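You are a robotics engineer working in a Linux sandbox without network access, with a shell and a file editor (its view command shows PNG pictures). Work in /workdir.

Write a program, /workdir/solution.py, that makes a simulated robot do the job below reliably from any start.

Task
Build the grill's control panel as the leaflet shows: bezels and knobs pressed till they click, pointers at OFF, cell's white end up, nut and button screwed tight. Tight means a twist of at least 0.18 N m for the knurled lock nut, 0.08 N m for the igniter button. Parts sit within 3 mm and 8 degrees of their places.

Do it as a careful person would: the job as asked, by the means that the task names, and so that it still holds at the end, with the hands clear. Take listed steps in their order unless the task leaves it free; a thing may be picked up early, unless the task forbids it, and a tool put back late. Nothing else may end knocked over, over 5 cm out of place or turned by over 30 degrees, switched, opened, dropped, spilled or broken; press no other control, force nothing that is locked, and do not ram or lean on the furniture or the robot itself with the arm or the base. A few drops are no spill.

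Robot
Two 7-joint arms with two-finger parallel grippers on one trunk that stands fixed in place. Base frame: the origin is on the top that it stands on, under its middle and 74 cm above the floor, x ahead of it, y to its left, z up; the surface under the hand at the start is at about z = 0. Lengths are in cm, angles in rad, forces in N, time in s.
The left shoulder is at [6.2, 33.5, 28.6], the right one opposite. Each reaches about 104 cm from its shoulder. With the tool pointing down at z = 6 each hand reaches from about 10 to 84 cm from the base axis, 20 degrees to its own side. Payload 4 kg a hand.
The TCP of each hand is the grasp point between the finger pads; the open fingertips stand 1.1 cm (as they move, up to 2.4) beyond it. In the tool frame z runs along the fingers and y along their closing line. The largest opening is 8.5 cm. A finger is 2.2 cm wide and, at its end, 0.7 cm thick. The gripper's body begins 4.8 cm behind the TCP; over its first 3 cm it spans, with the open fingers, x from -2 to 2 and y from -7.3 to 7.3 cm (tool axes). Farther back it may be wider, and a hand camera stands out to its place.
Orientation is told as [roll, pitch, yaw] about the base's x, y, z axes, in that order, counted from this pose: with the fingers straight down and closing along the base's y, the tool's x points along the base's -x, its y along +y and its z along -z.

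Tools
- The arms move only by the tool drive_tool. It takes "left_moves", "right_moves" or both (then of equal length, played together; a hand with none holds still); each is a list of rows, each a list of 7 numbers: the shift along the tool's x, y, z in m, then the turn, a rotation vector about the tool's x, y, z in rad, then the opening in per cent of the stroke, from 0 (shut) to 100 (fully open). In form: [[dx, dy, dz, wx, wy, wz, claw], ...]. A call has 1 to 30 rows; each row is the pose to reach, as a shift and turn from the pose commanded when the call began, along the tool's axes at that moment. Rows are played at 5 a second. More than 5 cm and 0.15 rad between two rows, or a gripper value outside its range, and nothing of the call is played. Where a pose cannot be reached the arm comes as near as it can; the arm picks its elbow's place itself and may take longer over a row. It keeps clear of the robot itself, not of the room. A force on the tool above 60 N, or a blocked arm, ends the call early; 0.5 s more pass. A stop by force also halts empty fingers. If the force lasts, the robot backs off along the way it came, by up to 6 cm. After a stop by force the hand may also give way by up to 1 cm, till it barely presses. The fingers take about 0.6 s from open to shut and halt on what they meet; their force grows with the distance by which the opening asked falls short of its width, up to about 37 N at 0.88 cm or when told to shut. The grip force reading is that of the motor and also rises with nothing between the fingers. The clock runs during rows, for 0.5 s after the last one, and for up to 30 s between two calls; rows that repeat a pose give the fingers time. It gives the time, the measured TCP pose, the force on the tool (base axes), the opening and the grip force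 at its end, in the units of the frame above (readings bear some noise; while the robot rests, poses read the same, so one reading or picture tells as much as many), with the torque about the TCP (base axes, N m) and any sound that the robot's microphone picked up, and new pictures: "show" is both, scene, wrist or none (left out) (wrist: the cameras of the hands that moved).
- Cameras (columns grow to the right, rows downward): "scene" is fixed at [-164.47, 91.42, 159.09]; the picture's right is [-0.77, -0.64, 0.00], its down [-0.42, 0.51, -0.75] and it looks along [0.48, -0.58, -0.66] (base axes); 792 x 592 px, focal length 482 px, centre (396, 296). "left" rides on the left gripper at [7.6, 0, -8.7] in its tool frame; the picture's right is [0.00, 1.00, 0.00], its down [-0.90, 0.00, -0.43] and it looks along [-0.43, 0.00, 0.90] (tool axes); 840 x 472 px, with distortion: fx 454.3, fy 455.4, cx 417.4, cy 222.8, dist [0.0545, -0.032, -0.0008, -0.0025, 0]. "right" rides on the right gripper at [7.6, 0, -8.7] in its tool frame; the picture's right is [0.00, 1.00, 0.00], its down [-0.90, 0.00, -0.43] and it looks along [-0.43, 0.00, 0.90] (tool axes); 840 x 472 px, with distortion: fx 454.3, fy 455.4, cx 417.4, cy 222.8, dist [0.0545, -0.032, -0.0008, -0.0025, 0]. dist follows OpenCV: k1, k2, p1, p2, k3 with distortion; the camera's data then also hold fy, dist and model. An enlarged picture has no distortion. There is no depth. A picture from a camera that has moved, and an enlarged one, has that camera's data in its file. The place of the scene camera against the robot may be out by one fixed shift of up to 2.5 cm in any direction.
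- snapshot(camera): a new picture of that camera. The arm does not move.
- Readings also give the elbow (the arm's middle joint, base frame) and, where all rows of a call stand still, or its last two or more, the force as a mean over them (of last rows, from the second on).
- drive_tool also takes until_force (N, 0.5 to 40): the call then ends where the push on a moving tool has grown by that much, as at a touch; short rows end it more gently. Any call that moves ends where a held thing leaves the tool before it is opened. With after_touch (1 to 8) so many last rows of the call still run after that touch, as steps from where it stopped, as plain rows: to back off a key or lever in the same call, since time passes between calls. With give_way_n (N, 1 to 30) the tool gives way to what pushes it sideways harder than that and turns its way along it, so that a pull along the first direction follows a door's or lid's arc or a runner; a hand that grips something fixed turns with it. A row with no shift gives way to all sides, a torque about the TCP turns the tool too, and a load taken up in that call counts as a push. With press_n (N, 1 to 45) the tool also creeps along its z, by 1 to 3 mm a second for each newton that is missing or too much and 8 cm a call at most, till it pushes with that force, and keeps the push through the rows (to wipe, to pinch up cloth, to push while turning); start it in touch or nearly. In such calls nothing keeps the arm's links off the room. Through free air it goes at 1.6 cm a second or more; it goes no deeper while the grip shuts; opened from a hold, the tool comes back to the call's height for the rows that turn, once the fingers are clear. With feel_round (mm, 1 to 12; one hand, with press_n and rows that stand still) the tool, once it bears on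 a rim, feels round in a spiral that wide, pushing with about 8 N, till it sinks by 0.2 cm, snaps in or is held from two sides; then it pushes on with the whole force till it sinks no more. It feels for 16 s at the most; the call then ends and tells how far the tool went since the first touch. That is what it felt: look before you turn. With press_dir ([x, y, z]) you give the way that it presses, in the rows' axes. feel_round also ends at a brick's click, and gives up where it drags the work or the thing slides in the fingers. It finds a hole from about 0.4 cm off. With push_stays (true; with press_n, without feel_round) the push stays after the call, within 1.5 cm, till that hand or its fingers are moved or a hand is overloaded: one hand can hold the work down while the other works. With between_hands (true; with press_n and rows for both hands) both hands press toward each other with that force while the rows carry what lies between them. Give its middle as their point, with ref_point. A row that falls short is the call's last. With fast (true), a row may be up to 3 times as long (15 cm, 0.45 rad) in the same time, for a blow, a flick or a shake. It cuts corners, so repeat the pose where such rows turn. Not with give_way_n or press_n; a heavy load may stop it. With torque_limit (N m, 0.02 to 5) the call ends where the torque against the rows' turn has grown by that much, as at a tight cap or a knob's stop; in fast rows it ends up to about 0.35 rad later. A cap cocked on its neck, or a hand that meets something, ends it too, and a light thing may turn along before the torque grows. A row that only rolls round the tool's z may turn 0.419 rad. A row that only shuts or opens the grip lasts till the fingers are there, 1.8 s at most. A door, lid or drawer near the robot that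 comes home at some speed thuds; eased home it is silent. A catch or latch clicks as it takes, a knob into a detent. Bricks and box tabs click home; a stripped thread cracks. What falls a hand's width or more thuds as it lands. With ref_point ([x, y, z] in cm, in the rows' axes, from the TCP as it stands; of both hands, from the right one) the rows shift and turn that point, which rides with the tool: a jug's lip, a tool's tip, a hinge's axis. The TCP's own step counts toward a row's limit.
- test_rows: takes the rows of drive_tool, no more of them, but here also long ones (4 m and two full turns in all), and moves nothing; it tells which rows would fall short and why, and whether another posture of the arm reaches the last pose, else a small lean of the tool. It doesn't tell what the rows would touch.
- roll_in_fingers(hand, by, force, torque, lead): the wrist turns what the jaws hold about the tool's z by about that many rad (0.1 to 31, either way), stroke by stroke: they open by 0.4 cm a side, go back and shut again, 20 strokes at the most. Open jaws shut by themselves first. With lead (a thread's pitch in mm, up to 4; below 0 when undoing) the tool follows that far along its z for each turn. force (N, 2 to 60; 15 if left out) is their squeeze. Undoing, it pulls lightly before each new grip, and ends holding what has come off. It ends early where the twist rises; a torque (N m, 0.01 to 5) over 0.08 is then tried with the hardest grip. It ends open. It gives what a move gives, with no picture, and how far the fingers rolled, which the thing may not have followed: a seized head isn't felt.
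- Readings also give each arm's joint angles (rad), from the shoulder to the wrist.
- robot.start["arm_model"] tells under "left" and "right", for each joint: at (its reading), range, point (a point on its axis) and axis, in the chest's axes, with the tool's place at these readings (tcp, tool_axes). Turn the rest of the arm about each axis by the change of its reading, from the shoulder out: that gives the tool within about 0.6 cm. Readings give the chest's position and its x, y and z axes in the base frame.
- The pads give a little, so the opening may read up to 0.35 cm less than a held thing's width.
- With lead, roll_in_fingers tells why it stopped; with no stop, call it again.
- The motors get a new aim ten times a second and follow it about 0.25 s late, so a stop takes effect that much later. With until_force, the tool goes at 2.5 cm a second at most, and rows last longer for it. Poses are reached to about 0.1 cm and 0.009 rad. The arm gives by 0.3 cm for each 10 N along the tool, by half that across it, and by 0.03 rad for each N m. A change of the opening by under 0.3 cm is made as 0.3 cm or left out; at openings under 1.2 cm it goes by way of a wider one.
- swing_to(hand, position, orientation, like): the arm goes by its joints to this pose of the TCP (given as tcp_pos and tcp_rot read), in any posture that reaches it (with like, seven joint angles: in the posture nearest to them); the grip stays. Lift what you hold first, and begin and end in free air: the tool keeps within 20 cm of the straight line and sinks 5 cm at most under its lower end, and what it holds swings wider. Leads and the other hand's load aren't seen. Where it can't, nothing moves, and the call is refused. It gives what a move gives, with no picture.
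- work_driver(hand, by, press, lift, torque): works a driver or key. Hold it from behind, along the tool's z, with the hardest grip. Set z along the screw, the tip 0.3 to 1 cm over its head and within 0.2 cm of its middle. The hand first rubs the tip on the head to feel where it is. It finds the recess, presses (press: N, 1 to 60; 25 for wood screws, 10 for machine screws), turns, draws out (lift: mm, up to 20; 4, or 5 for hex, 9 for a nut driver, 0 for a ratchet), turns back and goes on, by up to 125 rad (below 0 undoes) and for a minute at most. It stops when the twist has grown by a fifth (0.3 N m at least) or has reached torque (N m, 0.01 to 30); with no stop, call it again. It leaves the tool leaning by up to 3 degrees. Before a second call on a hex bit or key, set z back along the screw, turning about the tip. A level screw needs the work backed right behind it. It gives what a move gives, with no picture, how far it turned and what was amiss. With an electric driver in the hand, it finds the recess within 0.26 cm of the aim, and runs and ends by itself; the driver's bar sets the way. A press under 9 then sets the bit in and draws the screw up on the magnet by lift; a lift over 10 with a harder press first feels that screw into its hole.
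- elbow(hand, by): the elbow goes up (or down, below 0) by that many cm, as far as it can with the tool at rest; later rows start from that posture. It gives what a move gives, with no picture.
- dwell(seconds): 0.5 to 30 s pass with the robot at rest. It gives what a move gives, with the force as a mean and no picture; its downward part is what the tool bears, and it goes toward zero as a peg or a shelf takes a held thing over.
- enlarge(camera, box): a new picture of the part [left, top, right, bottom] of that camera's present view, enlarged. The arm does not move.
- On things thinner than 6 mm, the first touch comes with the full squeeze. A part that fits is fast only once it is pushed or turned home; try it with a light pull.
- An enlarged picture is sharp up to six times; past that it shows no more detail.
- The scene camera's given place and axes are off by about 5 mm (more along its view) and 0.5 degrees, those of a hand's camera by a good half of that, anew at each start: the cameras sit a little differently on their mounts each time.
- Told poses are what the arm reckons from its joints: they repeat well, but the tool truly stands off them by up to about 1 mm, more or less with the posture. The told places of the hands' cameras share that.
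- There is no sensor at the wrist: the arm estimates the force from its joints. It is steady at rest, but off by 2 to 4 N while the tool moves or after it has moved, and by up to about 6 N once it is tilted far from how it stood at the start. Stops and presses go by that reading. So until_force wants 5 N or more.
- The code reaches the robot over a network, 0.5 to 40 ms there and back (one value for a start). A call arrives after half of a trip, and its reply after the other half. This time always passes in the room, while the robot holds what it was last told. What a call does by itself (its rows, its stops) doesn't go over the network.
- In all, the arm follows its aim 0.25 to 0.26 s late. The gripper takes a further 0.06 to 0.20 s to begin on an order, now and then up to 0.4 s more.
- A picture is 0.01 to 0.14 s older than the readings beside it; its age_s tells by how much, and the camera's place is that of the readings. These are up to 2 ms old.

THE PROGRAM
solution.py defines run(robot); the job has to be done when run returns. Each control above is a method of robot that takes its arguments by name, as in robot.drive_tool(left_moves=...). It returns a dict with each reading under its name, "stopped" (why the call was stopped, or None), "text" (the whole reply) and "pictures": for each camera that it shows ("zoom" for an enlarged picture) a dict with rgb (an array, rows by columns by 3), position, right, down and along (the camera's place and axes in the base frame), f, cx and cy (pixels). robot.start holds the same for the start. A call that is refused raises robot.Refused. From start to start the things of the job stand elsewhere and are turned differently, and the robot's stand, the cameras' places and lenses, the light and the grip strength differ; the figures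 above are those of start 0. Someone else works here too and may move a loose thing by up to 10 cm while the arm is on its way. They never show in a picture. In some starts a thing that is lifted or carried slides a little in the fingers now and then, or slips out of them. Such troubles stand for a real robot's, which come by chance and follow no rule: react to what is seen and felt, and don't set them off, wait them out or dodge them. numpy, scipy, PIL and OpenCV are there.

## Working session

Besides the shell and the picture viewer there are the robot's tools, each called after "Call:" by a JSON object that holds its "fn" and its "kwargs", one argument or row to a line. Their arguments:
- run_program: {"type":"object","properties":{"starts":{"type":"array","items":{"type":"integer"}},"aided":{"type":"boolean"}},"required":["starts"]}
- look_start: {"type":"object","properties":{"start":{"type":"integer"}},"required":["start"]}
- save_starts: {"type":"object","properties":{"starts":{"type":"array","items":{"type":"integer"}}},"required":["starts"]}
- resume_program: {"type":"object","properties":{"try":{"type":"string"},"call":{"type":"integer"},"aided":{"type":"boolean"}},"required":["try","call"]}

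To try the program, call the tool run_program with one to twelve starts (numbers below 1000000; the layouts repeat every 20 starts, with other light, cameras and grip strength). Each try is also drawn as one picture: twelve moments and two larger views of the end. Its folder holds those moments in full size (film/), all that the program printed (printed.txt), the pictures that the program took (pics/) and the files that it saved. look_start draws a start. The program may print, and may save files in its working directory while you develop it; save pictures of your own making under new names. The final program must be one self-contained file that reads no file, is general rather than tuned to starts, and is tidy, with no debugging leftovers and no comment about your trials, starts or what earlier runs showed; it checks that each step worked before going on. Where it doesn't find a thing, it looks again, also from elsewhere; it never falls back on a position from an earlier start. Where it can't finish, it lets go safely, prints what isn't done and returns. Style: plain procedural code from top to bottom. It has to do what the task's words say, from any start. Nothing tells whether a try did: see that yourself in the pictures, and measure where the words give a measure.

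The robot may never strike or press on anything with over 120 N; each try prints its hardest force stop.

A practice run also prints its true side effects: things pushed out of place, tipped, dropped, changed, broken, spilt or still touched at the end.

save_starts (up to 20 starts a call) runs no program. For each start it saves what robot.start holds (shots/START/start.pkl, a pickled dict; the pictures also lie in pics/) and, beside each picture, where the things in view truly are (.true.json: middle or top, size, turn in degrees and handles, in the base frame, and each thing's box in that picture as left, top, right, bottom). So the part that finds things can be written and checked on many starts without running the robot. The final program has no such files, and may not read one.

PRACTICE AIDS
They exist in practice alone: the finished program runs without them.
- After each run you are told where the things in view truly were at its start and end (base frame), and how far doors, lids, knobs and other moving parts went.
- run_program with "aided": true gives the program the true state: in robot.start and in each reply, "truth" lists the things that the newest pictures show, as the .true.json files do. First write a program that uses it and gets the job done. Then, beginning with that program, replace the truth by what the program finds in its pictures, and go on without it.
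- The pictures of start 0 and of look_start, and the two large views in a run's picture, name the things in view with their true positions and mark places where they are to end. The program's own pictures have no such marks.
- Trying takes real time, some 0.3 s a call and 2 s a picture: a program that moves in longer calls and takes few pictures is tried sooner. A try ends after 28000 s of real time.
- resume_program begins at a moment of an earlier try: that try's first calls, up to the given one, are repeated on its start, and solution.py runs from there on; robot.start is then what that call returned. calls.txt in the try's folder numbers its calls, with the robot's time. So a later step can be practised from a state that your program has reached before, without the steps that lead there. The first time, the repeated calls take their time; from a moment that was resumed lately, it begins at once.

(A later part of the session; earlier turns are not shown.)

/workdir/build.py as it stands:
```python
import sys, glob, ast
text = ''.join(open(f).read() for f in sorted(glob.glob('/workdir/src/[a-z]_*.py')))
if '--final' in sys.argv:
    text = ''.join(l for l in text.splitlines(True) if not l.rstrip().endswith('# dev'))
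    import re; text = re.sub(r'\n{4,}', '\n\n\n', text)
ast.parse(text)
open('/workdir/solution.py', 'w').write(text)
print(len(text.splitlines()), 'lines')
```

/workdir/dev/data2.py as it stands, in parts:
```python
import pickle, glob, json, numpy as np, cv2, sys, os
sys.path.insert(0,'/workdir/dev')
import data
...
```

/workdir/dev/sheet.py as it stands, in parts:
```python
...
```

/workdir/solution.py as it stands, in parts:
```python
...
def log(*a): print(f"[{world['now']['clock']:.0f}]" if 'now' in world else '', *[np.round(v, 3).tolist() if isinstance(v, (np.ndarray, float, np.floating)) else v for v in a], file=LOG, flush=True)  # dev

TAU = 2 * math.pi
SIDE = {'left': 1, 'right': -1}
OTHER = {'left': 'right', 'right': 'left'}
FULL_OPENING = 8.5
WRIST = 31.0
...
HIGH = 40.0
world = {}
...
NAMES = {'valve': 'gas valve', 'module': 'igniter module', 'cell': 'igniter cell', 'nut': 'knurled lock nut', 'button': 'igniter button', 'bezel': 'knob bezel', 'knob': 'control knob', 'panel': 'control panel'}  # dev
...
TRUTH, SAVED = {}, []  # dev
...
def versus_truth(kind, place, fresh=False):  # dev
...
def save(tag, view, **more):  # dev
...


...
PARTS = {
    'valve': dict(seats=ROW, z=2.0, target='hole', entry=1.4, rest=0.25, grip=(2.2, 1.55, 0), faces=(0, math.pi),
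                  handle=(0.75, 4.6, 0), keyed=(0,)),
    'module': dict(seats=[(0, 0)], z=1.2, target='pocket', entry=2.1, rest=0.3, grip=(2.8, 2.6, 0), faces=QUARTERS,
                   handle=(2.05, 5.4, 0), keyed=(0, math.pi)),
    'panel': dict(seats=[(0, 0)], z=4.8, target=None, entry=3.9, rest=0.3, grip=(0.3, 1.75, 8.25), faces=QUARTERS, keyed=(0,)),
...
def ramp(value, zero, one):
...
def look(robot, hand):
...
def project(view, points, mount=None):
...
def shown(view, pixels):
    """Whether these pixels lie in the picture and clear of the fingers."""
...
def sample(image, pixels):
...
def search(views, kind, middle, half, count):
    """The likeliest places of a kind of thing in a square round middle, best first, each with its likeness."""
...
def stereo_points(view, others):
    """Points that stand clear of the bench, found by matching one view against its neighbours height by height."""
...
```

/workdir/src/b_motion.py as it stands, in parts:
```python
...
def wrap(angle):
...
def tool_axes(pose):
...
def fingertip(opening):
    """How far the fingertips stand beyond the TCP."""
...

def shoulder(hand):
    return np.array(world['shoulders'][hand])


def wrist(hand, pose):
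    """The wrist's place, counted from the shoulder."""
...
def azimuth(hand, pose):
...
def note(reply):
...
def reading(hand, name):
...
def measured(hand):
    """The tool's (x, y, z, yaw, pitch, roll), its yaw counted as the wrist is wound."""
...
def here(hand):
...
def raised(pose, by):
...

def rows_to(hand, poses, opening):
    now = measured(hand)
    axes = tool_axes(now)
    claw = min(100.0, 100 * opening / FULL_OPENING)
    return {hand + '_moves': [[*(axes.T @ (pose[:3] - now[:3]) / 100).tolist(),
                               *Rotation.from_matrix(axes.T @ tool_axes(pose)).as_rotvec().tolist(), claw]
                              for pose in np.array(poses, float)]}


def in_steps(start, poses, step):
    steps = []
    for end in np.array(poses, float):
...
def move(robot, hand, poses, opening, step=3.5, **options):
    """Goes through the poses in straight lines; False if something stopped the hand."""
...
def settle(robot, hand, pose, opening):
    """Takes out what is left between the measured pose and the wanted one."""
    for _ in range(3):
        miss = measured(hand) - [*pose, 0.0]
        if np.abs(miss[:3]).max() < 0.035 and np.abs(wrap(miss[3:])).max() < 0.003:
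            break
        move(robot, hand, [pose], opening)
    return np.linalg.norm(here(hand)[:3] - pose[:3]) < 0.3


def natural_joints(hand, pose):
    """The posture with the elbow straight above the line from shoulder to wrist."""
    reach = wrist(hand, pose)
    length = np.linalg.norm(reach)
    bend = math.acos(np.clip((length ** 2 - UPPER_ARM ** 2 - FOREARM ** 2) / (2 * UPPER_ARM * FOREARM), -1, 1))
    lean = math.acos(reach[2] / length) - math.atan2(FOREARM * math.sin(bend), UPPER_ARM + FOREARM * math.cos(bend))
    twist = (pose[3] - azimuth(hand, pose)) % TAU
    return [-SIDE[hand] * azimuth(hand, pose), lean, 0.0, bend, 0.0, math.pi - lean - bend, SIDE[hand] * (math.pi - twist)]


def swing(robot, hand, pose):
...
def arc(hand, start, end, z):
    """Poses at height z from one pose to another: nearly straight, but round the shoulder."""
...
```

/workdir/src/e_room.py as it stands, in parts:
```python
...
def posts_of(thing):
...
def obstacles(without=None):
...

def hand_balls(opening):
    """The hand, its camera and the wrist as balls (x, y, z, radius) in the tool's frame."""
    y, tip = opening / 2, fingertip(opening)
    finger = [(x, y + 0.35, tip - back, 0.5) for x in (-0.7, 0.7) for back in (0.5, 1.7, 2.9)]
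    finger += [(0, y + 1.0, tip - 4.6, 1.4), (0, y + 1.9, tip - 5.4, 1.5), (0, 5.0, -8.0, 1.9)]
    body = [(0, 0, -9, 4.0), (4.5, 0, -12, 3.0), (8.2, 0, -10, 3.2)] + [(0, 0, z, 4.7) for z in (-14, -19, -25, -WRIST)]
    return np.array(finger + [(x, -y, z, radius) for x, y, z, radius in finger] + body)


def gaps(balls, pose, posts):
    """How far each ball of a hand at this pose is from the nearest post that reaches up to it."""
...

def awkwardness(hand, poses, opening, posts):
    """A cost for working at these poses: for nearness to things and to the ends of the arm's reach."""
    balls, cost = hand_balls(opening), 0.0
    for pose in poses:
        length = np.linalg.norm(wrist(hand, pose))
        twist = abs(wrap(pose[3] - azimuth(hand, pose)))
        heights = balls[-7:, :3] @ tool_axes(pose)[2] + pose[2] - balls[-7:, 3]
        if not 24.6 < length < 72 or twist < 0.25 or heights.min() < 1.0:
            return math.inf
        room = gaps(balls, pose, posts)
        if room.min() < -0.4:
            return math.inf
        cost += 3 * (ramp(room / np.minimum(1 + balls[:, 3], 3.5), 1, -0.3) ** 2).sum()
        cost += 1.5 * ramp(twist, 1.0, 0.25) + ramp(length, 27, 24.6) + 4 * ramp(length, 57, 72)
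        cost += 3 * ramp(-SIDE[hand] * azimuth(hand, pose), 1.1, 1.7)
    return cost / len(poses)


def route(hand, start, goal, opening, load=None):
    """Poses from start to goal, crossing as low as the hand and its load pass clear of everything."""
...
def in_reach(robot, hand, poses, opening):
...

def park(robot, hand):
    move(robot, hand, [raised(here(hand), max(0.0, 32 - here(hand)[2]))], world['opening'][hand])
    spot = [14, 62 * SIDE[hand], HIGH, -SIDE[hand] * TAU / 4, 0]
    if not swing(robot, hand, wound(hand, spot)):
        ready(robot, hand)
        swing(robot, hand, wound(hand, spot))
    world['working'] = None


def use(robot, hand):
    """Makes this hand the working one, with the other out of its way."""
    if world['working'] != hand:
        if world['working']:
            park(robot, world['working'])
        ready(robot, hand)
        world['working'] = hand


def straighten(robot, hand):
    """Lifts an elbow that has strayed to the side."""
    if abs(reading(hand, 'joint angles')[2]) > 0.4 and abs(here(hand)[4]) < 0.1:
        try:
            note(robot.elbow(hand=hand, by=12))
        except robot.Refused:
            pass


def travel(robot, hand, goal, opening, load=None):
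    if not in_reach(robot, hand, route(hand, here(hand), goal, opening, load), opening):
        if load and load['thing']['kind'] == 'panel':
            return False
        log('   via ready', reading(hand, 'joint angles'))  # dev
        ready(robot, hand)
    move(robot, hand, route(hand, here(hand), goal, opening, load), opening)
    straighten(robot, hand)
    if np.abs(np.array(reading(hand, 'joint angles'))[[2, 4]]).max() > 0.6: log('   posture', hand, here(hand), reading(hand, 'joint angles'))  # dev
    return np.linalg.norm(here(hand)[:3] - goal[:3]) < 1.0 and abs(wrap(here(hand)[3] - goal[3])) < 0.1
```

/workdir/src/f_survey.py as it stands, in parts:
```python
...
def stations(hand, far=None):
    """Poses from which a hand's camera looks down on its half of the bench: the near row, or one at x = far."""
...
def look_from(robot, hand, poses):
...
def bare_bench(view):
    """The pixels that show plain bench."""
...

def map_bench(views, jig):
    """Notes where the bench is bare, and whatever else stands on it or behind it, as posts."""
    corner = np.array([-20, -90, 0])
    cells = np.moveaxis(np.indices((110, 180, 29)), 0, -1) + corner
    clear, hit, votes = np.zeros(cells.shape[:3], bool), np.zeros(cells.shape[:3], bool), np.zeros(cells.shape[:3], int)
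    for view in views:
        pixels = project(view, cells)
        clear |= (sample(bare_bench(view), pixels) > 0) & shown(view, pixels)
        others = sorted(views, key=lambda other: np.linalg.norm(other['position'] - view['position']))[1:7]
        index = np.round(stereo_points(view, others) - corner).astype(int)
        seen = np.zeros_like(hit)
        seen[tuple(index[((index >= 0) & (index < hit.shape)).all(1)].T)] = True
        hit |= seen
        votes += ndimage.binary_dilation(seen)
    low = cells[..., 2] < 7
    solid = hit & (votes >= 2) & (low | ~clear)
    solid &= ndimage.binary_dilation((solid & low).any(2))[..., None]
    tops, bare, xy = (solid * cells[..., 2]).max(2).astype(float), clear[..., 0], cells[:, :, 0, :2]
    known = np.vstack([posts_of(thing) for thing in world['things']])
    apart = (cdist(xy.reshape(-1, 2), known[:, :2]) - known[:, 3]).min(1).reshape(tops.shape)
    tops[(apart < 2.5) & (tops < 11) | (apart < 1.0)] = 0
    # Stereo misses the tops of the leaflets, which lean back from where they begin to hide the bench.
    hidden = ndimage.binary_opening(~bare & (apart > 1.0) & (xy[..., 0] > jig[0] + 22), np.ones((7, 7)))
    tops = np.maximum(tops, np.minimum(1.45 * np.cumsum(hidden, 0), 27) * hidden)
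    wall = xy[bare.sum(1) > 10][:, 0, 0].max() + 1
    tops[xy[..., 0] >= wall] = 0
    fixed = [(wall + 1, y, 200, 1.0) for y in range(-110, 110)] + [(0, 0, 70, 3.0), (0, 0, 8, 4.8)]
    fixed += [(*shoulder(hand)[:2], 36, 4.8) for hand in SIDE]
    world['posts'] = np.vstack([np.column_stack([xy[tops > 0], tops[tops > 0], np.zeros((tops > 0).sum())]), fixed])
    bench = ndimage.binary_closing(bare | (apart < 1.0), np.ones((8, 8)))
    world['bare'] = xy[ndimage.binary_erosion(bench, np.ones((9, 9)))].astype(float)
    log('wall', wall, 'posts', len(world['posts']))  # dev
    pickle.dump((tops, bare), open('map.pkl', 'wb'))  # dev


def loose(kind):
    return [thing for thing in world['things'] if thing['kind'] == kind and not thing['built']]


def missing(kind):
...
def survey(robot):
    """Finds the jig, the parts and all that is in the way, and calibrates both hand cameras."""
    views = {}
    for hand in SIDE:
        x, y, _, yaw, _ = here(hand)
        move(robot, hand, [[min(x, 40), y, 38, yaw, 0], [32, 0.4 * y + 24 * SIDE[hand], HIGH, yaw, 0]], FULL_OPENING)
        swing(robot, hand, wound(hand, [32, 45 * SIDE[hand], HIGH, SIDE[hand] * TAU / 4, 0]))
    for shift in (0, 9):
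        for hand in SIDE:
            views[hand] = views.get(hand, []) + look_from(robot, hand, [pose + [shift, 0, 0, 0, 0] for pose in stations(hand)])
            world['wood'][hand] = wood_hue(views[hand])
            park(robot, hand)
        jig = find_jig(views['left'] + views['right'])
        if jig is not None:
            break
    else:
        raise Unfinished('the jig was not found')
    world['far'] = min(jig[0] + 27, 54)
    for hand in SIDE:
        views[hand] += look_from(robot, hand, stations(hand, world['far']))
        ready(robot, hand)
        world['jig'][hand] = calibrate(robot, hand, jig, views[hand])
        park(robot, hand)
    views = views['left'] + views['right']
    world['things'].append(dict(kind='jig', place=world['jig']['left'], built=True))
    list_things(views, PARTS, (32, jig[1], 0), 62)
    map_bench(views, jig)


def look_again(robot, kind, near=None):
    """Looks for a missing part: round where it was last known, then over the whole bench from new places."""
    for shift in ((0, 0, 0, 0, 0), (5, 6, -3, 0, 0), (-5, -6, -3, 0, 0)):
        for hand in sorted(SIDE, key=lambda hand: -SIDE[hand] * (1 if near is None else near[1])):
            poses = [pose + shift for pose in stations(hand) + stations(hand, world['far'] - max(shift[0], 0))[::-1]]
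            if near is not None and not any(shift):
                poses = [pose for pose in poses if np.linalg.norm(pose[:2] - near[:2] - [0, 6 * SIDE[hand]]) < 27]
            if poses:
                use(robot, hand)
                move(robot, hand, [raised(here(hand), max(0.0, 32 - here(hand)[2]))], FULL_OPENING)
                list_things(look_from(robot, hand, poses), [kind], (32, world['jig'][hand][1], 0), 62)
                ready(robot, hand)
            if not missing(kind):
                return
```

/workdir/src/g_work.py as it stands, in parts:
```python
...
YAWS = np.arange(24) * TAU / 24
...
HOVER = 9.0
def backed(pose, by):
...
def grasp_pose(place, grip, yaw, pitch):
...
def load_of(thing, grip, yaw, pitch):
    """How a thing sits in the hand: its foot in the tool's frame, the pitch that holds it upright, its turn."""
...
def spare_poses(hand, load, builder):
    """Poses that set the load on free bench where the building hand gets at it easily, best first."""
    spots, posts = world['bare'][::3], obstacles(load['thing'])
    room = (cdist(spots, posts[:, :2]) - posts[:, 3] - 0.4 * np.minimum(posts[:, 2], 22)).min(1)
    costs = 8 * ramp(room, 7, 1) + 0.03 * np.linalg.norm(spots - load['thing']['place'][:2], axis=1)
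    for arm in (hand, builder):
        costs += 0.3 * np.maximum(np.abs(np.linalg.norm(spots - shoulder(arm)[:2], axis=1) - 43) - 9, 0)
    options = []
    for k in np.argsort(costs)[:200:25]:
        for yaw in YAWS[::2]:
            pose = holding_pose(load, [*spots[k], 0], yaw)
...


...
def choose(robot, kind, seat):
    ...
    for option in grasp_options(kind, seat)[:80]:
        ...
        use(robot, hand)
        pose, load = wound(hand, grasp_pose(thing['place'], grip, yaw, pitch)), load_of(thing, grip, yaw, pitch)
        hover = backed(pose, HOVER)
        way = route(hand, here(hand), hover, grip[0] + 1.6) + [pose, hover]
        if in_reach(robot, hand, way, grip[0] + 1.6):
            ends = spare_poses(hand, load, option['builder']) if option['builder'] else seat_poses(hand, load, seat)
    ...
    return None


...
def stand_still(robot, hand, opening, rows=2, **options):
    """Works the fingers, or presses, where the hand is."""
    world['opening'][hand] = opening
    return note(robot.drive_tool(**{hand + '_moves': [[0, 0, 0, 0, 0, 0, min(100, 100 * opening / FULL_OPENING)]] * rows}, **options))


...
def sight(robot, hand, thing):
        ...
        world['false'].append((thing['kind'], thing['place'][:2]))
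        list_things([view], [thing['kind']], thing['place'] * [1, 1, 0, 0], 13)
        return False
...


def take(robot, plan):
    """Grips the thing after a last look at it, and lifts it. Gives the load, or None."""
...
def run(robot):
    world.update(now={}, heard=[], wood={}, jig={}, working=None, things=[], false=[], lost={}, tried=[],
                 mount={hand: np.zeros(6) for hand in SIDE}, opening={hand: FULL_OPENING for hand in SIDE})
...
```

View /tmp/o.png

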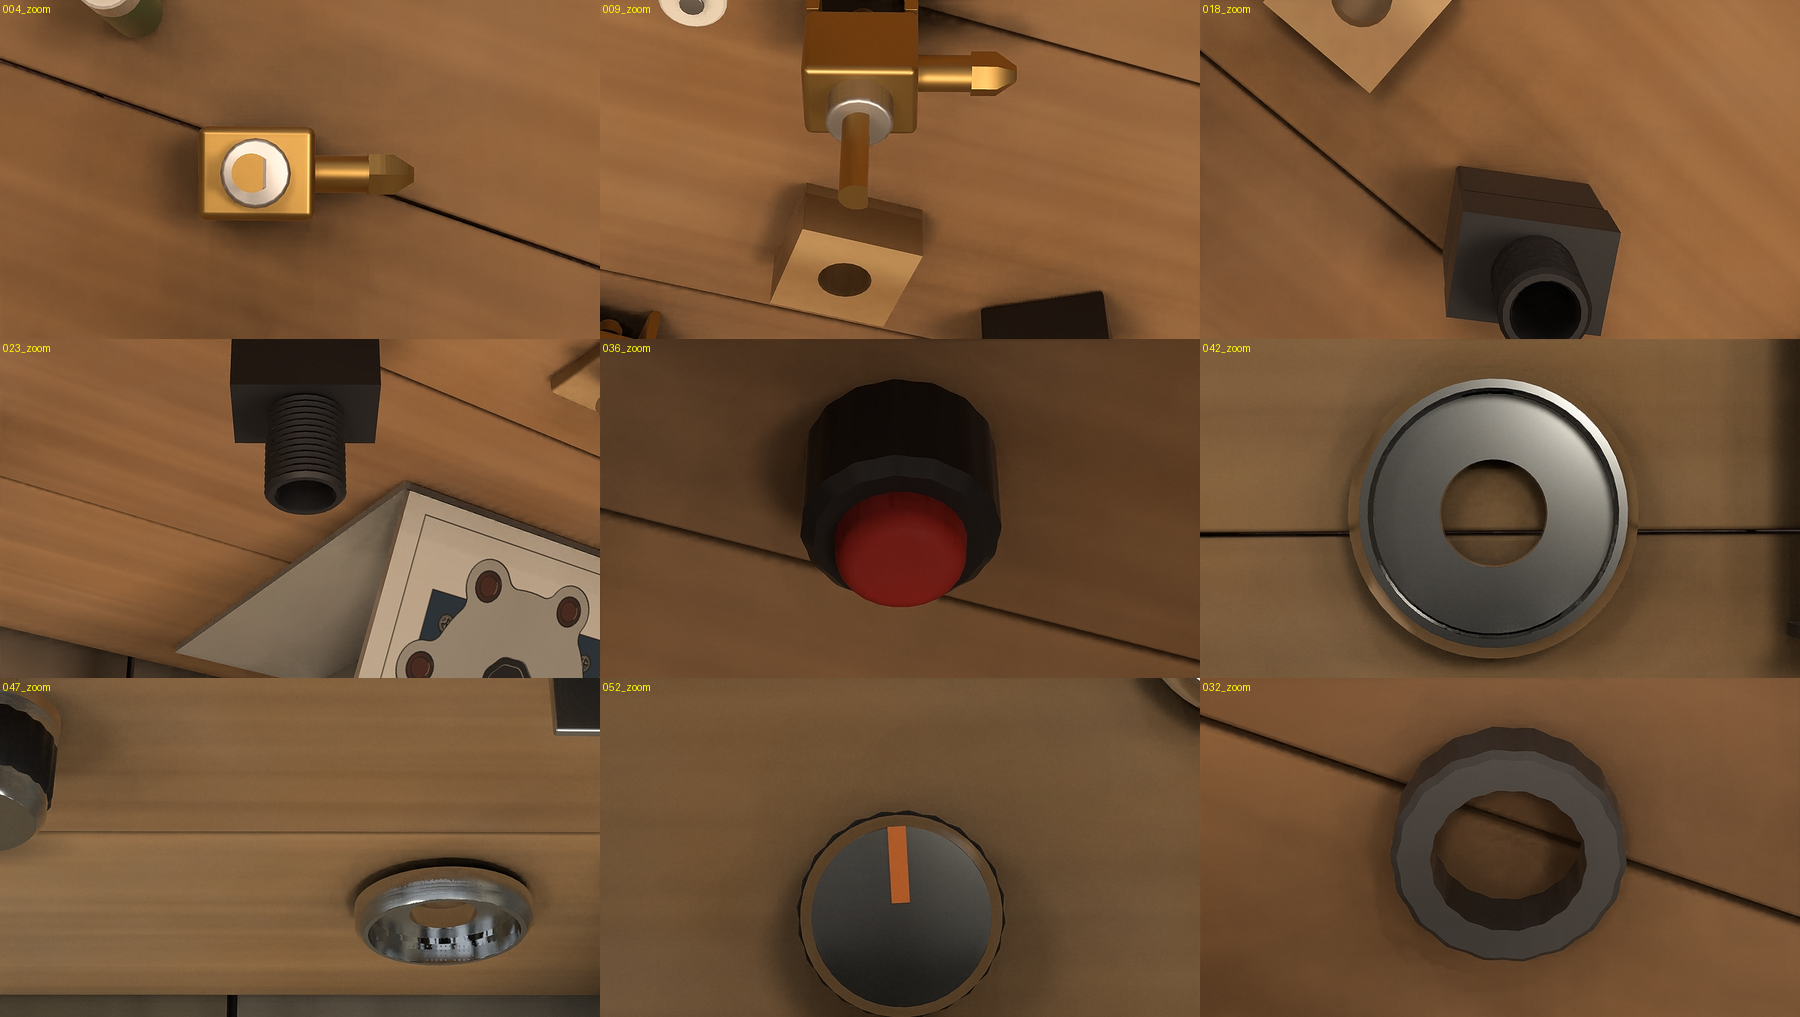

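```bash
cd /workdir; cat > dev/ed.py <<'EOF'
import re
def sub(f,a,b):
    p='/workdir/src/'+f; s=open(p).read(); assert s.count(a)==1,(f,a,s.count(a)); open(p,'w').write(s.replace(a,b))
def func(f,name,text):
    """replace a whole top-level function (text may hold several, or be empty)"""
    p='/workdir/src/'+f; s=open(p).read()
    m=re.search(r'^def '+name+r'\(.*?(?=^\S|\Z)',s,re.S|re.M); assert m,(f,name)
    tail='\n\n\n' if m.end()<len(s) else '\n'
    open(p,'w').write(s[:m.start()]+(text.strip('\n')+tail if text.strip() else '')+s[m.end():])
EOF
python3 - <<'EOF'
import sys; sys.path.insert(0,'/workdir/dev')
from ed import *
func('b_motion.py','rows_to','''
def rows_to(hand, poses, opening):
    now = measured(hand)
    axes, rows, turn = tool_axes(now), [], np.zeros(3)
    for pose in np.array(poses, float):
        short = Rotation.from_matrix(axes.T @ tool_axes(pose)).as_rotvec()
        turns = [short * (1 + k * TAU / (np.linalg.norm(short) + 1e-9)) for k in (-1, 0, 1)]
        turn = turns[np.argmin(np.linalg.norm(turns - turn, axis=1))]
        rows.append([*(axes.T @ (pose[:3] - now[:3]) / 100).tolist(), *turn.tolist(), claw(opening)])
    return {hand + '_moves': rows}
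''')
sub('b_motion.py','def shoulder(hand):','def claw(opening):\n    return float(min(100, 100 * opening / FULL_OPENING))\n\n\ndef shoulder(hand):')
func('b_motion.py','wound','''
def twist(hand, pose):
    """The tool's yaw against the arm; the last joint ends near 0 and near a full turn."""
    return (pose[3] - azimuth(hand, pose)) % TAU


def wound(hand, pose):
    """The same pose, its yaw counted so that the last joint stays within its range."""
    return np.array([*pose[:3], azimuth(hand, pose) + twist(hand, pose), pose[4]], float)
''')
sub('b_motion.py','''    twist = (pose[3] - azimuth(hand, pose)) % TAU
    return [-SIDE[hand] * azimuth(hand, pose), lean, 0.0, bend, 0.0, math.pi - lean - bend, SIDE[hand] * (math.pi - twist)]''','''    return [-SIDE[hand] * azimuth(hand, pose), lean, 0.0, bend, 0.0, math.pi - lean - bend,
            SIDE[hand] * (math.pi - twist(hand, pose))]''')
sub('b_motion.py',"    return np.linalg.norm(here(hand)[:3] - pose[:3]) < 0.3\n","    return np.linalg.norm(here(hand)[:3] - pose[:3]) < 0.3 and np.abs(wrap(here(hand)[3:] - pose[3:])).max() < 0.025\n")
func('e_room.py','hand_balls','''
def hand_balls(opening):
    """The hand, its camera and the wrist as balls (x, y, z, radius) in the tool's frame."""
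    y, tip = opening / 2, fingertip(opening)
    half = [(x, y + 0.35, tip - back, 0.5) for x in (-0.7, 0.7) for back in (0.5, 1.7, 2.9)]
    half += [(0, y + 1.0, tip - 4.6, 1.4), (0, y + 1.9, tip - 5.4, 1.5), (0, 5.0, -8.0, 1.9)]
    half += [(x, y, -9.8, 1.6) for x, y in ((-3.2, 1.3), (-1.5, 3.2), (1.5, 3.2), (3.2, 1.3))]
    body = [(0, 0, -7, 2.2), (4.5, 0, -12, 3.0), (8.2, 0, -10, 3.2)] + [(0, 0, z, 5.0) for z in (-13, -18, -24, -WRIST)]
    return np.array(half + [(x, -y, z, radius) for x, y, z, radius in half] + body)
''')
func('e_room.py','awkwardness','''
def awkwardness(hand, poses, opening, posts):
    """A cost for working at these poses: for nearness to things and to the ends of the arm's reach."""
    balls, cost = hand_balls(opening), 0.0
    large = balls[:, 3] > 1
    for pose in poses:
        length = np.linalg.norm(wrist(hand, pose))
        to_stop = abs(wrap(twist(hand, pose)))
        heights = balls[large, :3] @ tool_axes(pose)[2] + pose[2] - balls[large, 3]
        if not 24.6 < length < 72 or to_stop < 0.25 or heights.min() < 0.7:
            return math.inf
        room = gaps(balls, pose, posts)
        if room.min() < -0.4:
            return math.inf
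        cost += 3 * (ramp(room[~large], 1.5, -0.4) ** 2).sum() + 20 * ramp(room[large].min(), 3.5, -0.4) ** 3
        cost += 2.5 * ramp(to_stop, 1.1, 0.25) + ramp(length, 27, 24.6) + 4 * ramp(length, 57, 72)
        cost += 3 * ramp(-SIDE[hand] * azimuth(hand, pose), 1.1, 1.7)
    return cost / len(poses)
''')
func('e_room.py','ready','''
def rise(robot, hand):
    move(robot, hand, [raised(here(hand), max(0.0, 32 - here(hand)[2]))], world['opening'][hand])


def ready(robot, hand, goal=None):
    """Brings the hand high over the bench's middle, in the arm's plainest posture, twisted as the goal needs."""
    pose = np.array([43, 16 * SIDE[hand], 32, 0, 0], float)
    pose[3] = azimuth(hand, pose) + (math.pi if goal is None else np.clip(twist(hand, goal), 0.5, TAU - 0.5))
    rise(robot, hand)
    if not swing(robot, hand, pose):
        move(robot, hand, arc(hand, here(hand), pose, 32), world['opening'][hand])
        swing(robot, hand, pose)
''')
func('e_room.py','park','''
def park(robot, hand):
    spot = wound(hand, [14, 62 * SIDE[hand], HIGH, -SIDE[hand] * TAU / 4, 0])
    rise(robot, hand)
    if here(hand)[0] > 48 or not swing(robot, hand, spot):
        ready(robot, hand)
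        swing(robot, hand, spot)
    world['working'] = None
''')
func('e_room.py','use','''
def use(robot, hand, goal=None):
    """Makes this empty hand the working one, with the other out of its way and its joints set for the goal."""
    if world['working'] == OTHER[hand]:
        park(robot, OTHER[hand])
    far_round = goal is not None and abs(twist(hand, goal) - twist(hand, here(hand))) > 1.3
    if world['working'] != hand or far_round or abs(reading(hand, 'joint angles')[2]) > 0.45:
        ready(robot, hand, goal)
    world['working'] = hand
''')
func('e_room.py','travel','''
def travel(robot, hand, goal, opening, load=None):
    """Takes the hand over everything to the goal. False if it did not get there."""
    if not load:
        use(robot, hand, goal)
    way = route(hand, here(hand), goal, opening, load)
    if not (in_reach(robot, hand, way, opening) and move(robot, hand, way, opening)):
        return False
    straighten(robot, hand)
    if abs(reading(hand, 'joint angles')[2]) > 0.7: log('   posture', hand, here(hand), reading(hand, 'joint angles'))  # dev
    return np.linalg.norm(here(hand)[:3] - goal[:3]) < 1.0 and np.abs(wrap(here(hand)[3:] - goal[3:])).max() < 0.1
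''')
sub('e_room.py',"> 0.4 and abs(here(hand)[4]) < 0.1:","> 0.45 and abs(here(hand)[4]) < 0.1:")
# map
func('f_survey.py','map_bench','''
def map_bench(views, jig):
    """Notes where the bench is bare, and whatever else stands on it or behind it, as posts."""
    corner = np.array([-20, -90, 0])
    cells = np.moveaxis(np.indices((110, 180, 29)), 0, -1) + corner
    clear, hit, votes = np.zeros(cells.shape[:3], bool), np.zeros(cells.shape[:3], bool), np.zeros(cells.shape[:3], int)
    for view in views:
        pixels = project(view, cells)
        clear |= (sample(bare_bench(view), pixels) > 0) & shown(view, pixels)
        others = sorted(views, key=lambda other: np.linalg.norm(other['position'] - view['position']))[1:7]
        index = np.round(stereo_points(view, others) - corner).astype(int)
        seen = np.zeros_like(hit)
        seen[tuple(index[((index >= 0) & (index < hit.shape)).all(1)].T)] = True
        hit |= seen
        votes += ndimage.binary_dilation(seen)
    low = cells[..., 2] < 7
    solid = hit & (votes >= 2) & (low | ~clear)
    solid &= ndimage.binary_dilation((solid & low).any(2))[..., None]
    tops, bare, xy = (solid * cells[..., 2]).max(2).astype(float), clear[..., 0], cells[:, :, 0, :2]
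    known = np.vstack([posts_of(thing) for thing in world['things']])
    apart = (cdist(xy.reshape(-1, 2), known[:, :2]) - known[:, 3]).min(1).reshape(tops.shape)
    tops[(apart < 2.5) & (tops < 11) | (apart < 1.0)] = 0
    # Stereo finds only some of a group of thin uprights, so the whole group counts as high as the highest.
    groups, count = ndimage.label(ndimage.binary_fill_holes((tops > 2) & (xy[..., 0] < jig[0] + 22)))
    highest = np.r_[0, ndimage.maximum(tops, groups, range(1, count + 1))][groups]
    tops = np.where(ndimage.binary_erosion(highest > 11), highest + 0.5, tops)
    # It also misses the tops of the leaflets, which lean back from where they begin to hide the bench.
    hidden = ndimage.binary_opening(~bare & (apart > 1.0) & (xy[..., 0] > jig[0] + 22), np.ones((7, 9)))
    tops = np.maximum(tops, ndimage.grey_dilation(np.minimum(1.45 * np.cumsum(hidden, 0), 27) * hidden, (1, 3)))
    wall = xy[bare.sum(1) > 10][:, 0, 0].max() + 1
    tops[xy[..., 0] >= wall] = 0
    fixed = [(wall + 1, y, 200, 1.0) for y in range(-110, 110)] + [(0, 0, 70, 3.0), (0, 0, 8, 4.8)]
    fixed += [(*shoulder(hand)[:2], 36, 4.8) for hand in SIDE]
    world['posts'] = np.vstack([np.column_stack([xy[tops > 0], tops[tops > 0], np.zeros((tops > 0).sum())]), fixed])
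    bench = ndimage.binary_closing(bare | (apart < 1.0), np.ones((8, 8)))
    world['bare'] = xy[ndimage.binary_erosion(bench, np.ones((9, 9)))].astype(float)
    log('wall', wall, 'posts', len(world['posts']))  # dev
    pickle.dump((tops, bare), open('map.pkl', 'wb'))  # dev
''')
func('f_survey.py','list_things','''
def enter(kind, place):
    """Lists a part; what the map held there was the part itself."""
    thing, posts = dict(kind=kind, place=place, built=False, failures=0), world['posts']
    own = posts_of(thing)
    apart = (cdist(posts[:, :2], own[:, :2]) - own[:, 3]).min(1)
    world['posts'] = posts[(apart > 2.0) | (posts[:, 2] > own[:, 2].max() + 3) | (posts[:, 3] > 0)]
    world['things'].append(thing)


def list_things(views, kinds, middle, half):
    """Adds the parts not yet known that the views show, the clearest first."""
    found = [(score, kind, place) for kind in kinds if missing(kind)
             for score, place in search(views, kind, middle, half, 14) if score > (0.8 if kind == 'panel' else 0.4)]
    for score, kind, place in sorted(found, key=lambda item: -item[0]):
        taken = np.vstack([posts_of(thing) for thing in world['things']] + [world['posts'][world['posts'][:, 2] > 9]])
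        free = (np.linalg.norm(taken[:, :2] - place[:2], axis=1) > np.maximum(taken[:, 3] + 0.3, 0.8)).all()
        false = any(kind == other and np.linalg.norm(place[:2] - spot) < 2 for other, spot in world['false'])
        if missing(kind) and not false and (free or kind == 'panel'):
            enter(kind, place)
            log('found', kind, score, place, versus_truth(kind, place))  # dev
''')
sub('f_survey.py',"    list_things(views, PARTS, (32, jig[1], 0), 62)\n    map_bench(views, jig)\n","    list_things(views, ['panel'], (32, jig[1], 0), 62)\n    map_bench(views, jig)\n    list_things(views, PARTS, (32, jig[1], 0), 62)\n")
sub('f_survey.py',"                move(robot, hand, [raised(here(hand), max(0.0, 32 - here(hand)[2]))], FULL_OPENING)\n","                rise(robot, hand)\n")
sub('g_work.py',"things=[], false=[]","things=[], posts=np.zeros((0, 4)), false=[]")
sub('g_work.py',"""        use(robot, hand)
        pose, load = wound(hand, grasp_pose(thing['place'], grip, yaw, pitch)), load_of(thing, grip, yaw, pitch)
        hover = backed(pose, HOVER)
""","""        pose, load = wound(hand, grasp_pose(thing['place'], grip, yaw, pitch)), load_of(thing, grip, yaw, pitch)
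        hover = backed(pose, HOVER)
        use(robot, hand, hover)
""")
sub('g_work.py',"[[0, 0, 0, 0, 0, 0, min(100, 100 * opening / FULL_OPENING)]]","[[0, 0, 0, 0, 0, 0, claw(opening)]]")
sub('g_work.py',"spots, posts = world['bare'][::3], obstacles(load['thing'])","spots, posts = world['bare'][world['bare'][:, 0] > 14][::3], obstacles(load['thing'])")
EOF
cat > dev/exp_lay.py <<'EOF'


def run(robot):
    world.update(now={}, heard=[], wood={}, jig={}, working=None, things=[], posts=np.zeros((0, 4)), false=[], lost={}, tried=[],
                 mount={hand: np.zeros(6) for hand in SIDE}, opening={hand: FULL_OPENING for hand in SIDE})
    note(robot.start)
    world['shoulders'] = {hand: np.array(robot.start['arm_model'][hand]['point'][0]) * [1, 1, 0] + robot.start['chest position'] for hand in SIDE}
    survey(robot)
    pickle.dump({k: v for k, v in world.items() if k != 'now'}, open('world.pkl', 'wb'))
    for kind, end, drop, face in [('valve', 0.95, 0, 0), ('valve', 0.95, 0, 1), ('module', 0.95, 0, 0), ('cell', 0.95, 0, 0), ('button', 0.95, 0, 0), ('knob', 0.95, 0, 0), ('knob', 1.45, 3, 0), ('bezel', 1.4, 0, 0)]:
      try:
        part = PARTS[kind]; grip = part.get('handle', part['grip']); options = []
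        for thing in loose(kind):
            if thing.get('laid'): continue
            for hand in SIDE:
                for yaw in (thing['place'][3] + face * TAU / 4 + np.array([0, math.pi]) if 'faces' in part else YAWS):
                    pose = grasp_pose(thing['place'], grip, yaw, -0.62)
                    options.append((awkwardness(hand, [pose, backed(pose, HOVER)], grip[0] + 1.6, obstacles(thing)), dict(thing=thing, hand=hand, grip=grip, yaw=yaw, pitch=-0.62)))
        for cost, plan in sorted(options, key=lambda o: o[0])[:6]:
            load = take(robot, plan) if cost < math.inf else None
            if load: break
        else:
            log('no grasp', kind); continue
        hand, thing = plan['hand'], plan['thing']
        fake = dict(load, pitch=end, at=np.array([0, 0, 1.2]) + tool_axes([0, 0, 0, 0, end]).T @ [0, 0, -2.5])
        for cost, pose in spare_poses(hand, fake, hand)[:30]:
            if in_reach(robot, hand, route(hand, here(hand), raised(pose, 9), 0, fake) + [wound(hand, raised(pose, -1))], 0): break
        travel(robot, hand, raised(pose, 9), 0, fake); pose = wound(hand, pose)
        move(robot, hand, [raised(pose, 2)], 0, step=1.5, until_force=10)
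        if not drop: move(robot, hand, [raised(pose, -2.2)], 0, step=0.25, until_force=6)
        log('laid', kind, here(hand), reading(hand, 'wrist_force'))
        spot = pose[:3] + tool_axes(pose) @ fake['at']
        stand_still(robot, hand, grip[0] + 2); move(robot, hand, [backed(here(hand), 3), raised(backed(here(hand), 3), 12)], grip[0] + 2)
        thing['place'], thing['laid'] = np.array([*spot[:2], 0, 0]), True
        world['posts'] = np.vstack([world['posts'], [*spot[:2], 4, 3]])
        for k, yaw in enumerate((2.0, 3.6)):
            if travel(robot, hand, np.array([*spot[:2], (22, 12)[k], yaw + azimuth(hand, pose), 0]), FULL_OPENING):
                view = look(robot, hand); save('laid_' + kind, view, kind=kind, guess=thing['place'])
        t = min([t for t in world['now']['truth'] if t['name'] == NAMES[kind]], key=lambda t: np.linalg.norm(t['centre'][:2] - spot[:2])); log('truth', t['centre'], t['yaw'], t['tilt'])
        u, v = project(view, np.array(t['centre'], float)); z = robot.enlarge(camera=hand, box=[int(max(0, u - 100)), int(max(0, v - 70)), int(min(839, u + 100)), int(min(471, v + 70))])['pictures']['zoom']
        cv2.imwrite(f'z{len(SAVED):03d}_{kind}.png', z['rgb'][..., ::-1])
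      except Exception: import traceback; log(traceback.format_exc())
    for hand in SIDE:
        use(robot, hand); rise(robot, hand)
        for view in look_from(robot, hand, stations(hand) + stations(hand, world['far'])[::-1]): save('after', view)
        ready(robot, hand)
EOF
python3 build.py; cat dev/exp_lay.py >> solution.py
```

```text
1215 lines
```

Call:
{"fn": "run_program", "kwargs": {
  "starts": [6,8],
  "aided": true
}}

```text
start 6: the program ran to its end; ended at 792 s after 412 calls; force stops 0; side effects: none; picture: runs/020_start6/film.png
truly, at the start (base frame, cm): control panel middle [45.7, -6.0, 1.7], turned -91.0 degrees; gas valve middle [43.5, 22.4, 3.2], turned 158.0 degrees; gas valve middle [66.9, 27.5, 3.2], turned -129.0 degrees; igniter module middle [58.6, 25.0, 3.7], turned -151.0 degrees; igniter cell middle [39.9, 36.2, 2.5], turned -19.0 degrees; knob bezel middle [18.8, -37.4, 0.7], turned -166.0 degrees; control knob middle [17.6, -54.8, 1.6], turned 17.0 degrees; knob bezel middle [30.0, -36.9, 0.7], turned 15.0 degrees; control knob middle [26.5, -48.8, 1.6], turned -117.0 degrees; knob bezel middle [38.9, -38.0, 0.7], turned 79.0 degrees; control knob middle [40.1, -47.5, 1.6], turned 99.0 degrees; knob bezel middle [60.2, -36.3, 0.7], turned -99.0 degrees; control knob middle [50.4, -46.0, 1.6], turned 54.0 degrees; knurled lock nut middle [51.5, 22.6, 0.5], turned -107.0 degrees; igniter button middle [48.9, 31.0, 1.3], turned -168.0 degrees; leaflet middle [63.9, -3.3, 13.3], turned -88.0 degrees
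truly, at the end (base frame, cm): control panel middle [45.7, -6.0, 1.7], turned -91.0 degrees; gas valve middle [13.2, 16.9, 1.1], turned -70.0 degrees; gas valve middle [24.4, 33.7, 3.2], turned -158.0 degrees; gas valve middle [59.9, 37.6, 2.6], turned 121.0 degrees; gas valve middle [66.9, 27.5, 3.2], turned -129.0 degrees; igniter module middle [49.8, 41.0, 1.4], turned 30.0 degrees; knob bezel middle [59.9, -36.2, 1.6], turned 74.0 degrees; control knob middle [17.6, -54.8, 1.6], turned 17.0 degrees; knob bezel middle [30.0, -36.9, 0.7], turned 15.0 degrees; control knob middle [50.7, -46.1, 4.7], turned 137.0 degrees; knob bezel middle [38.9, -38.0, 0.7], turned 79.0 degrees; control knob middle [41.1, -49.2, 2.3], turned -53.0 degrees; knob bezel middle [60.2, -36.3, 0.7], turned -99.0 degrees; control knob middle [50.4, -46.0, 1.6], turned 54.0 degrees; knurled lock nut middle [51.5, 22.6, 0.5], turned -107.0 degrees; igniter button middle [16.7, -10.8, 1.4], turned 150.0 degrees

start 8: the program ran to its end; ended at 818 s after 437 calls; force stops 0; side effects: none; picture: runs/020_start8/film.png
truly, at the start (base frame, cm): control panel middle [45.8, -1.2, 1.7], turned -90.0 degrees; gas valve middle [17.8, -0.4, 3.2], turned -1.0 degrees; gas valve middle [32.8, 38.4, 3.2], turned 111.0 degrees; igniter module middle [39.4, 30.7, 3.7], turned -7.0 degrees; igniter cell middle [55.4, 35.8, 2.5], turned 82.0 degrees; knob bezel middle [16.2, -35.2, 0.7], turned -102.0 degrees; control knob middle [26.5, -43.2, 1.6], turned -11.0 degrees; knob bezel middle [28.0, -33.5, 0.7], turned -61.0 degrees; control knob middle [35.8, -47.7, 1.6], turned -147.0 degrees; knob bezel middle [42.6, -31.3, 0.7], turned -60.0 degrees; control knob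 middle [47.5, -40.2, 1.6], turned 165.0 degrees; knob bezel middle [57.1, -34.4, 0.7], turned 158.0 degrees; control knob middle [56.2, -43.0, 1.6], turned -112.0 degrees; knurled lock nut middle [64.2, 25.2, 0.5], turned 127.0 degrees; igniter button middle [45.5, 28.5, 1.3], turned -55.0 degrees; kebab skewer middle [30.1, 52.1, 9.1], turned -90.0 degrees
truly, at the end (base frame, cm): control panel middle [45.8, -1.2, 1.7], turned -90.0 degrees; gas valve middle [21.8, 34.2, 3.2], turned 12.0 degrees; gas valve middle [45.7, 52.2, 1.1], turned -103.0 degrees; gas valve middle [32.8, 38.4, 3.2], turned 111.0 degrees; gas valve middle [15.0, -19.5, 1.1], turned -43.0 degrees; igniter module middle [8.1, 45.8, 1.4], turned 25.0 degrees; igniter cell middle [6.8, 63.0, 0.7], turned -138.0 degrees; knob bezel middle [16.2, -35.2, 0.7], turned -102.0 degrees; control knob middle [20.0, -45.2, 1.6], turned -9.0 degrees; knob bezel middle [57.4, -34.6, 1.6], turned 164.0 degrees; control knob middle [43.1, -45.0, 2.3], turned 115.0 degrees; knob bezel middle [42.6, -31.3, 0.7], turned -60.0 degrees; control knob middle [47.5, -40.2, 1.6], turned 165.0 degrees; knob bezel middle [57.2, -34.5, 0.7], turned 158.0 degrees; control knob middle [56.2, -43.0, 1.6], turned -112.0 degrees; knurled lock nut middle [64.2, 25.2, 0.5], turned 127.0 degrees
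```

```bash
cd /workdir
grep -ac "   test" runs/020_start*/log.txt; grep -a "STOP\|truth\|no grasp\|Trace" runs/020_start*/log.txt | cut -c10-110; python3 dev/sheet.py /tmp/o.png runs/020_start6/z*.png runs/020_start8/z*.png -w 450 -r 0 -c 4
```

```text
runs/020_start6/log.txt:0
runs/020_start8/log.txt:0
start6/log.txt:[233] truth [59.9, 37.6, 2.6] 121.0 90
start6/log.txt:[303] truth [13.2, 16.9, 1.1] -70.0 90
start6/log.txt:[371] truth [49.8, 41.0, 1.4] 30.0 90
start6/log.txt:[451] truth [17.5, 71.4, 0.7] 119.0 90
start6/log.txt:[512] truth [16.7, -10.8, 1.4] 150.0 90
start6/log.txt:[588] truth [41.1, -49.2, 2.3] -53.0 96
start6/log.txt:[609]   STOP right stopped in row 5 (right hand): the force on the tool changed by as 
start6/log.txt:[637] truth [50.7, -46.1, 4.7] 137.0 0
start6/log.txt:[692] truth [60.2, -36.3, 0.7] -99.0 0
start8/log.txt:[239] truth [15.0, -19.5, 1.1] -43.0 90
start8/log.txt:[295] truth [45.7, 52.2, 1.1] -103.0 90
start8/log.txt:[310]   STOP left stopped in row 14 (left hand): the held thing left the tool; the com
start8/log.txt:[357] truth [8.1, 45.8, 1.4] 25.0 90
start8/log.txt:[396]   STOP left stopped in row 5 (left hand): the force on the tool changed by as mu
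start8/log.txt:[435] Traceback (most recent call last):
start8/log.txt:    t = min([t for t in world['now']['truth'] if t['name'] == NAMES[kind]], key=lambda
start8/log.txt:[485] truth [51.5, 28.4, 1.4] -150.0 90
start8/log.txt:[561] truth [43.1, -45.0, 2.3] 115.0 96
start8/log.txt:[654] no grasp knob
start8/log.txt:[715] truth [57.4, -34.6, 1.6] 164.0 0
```

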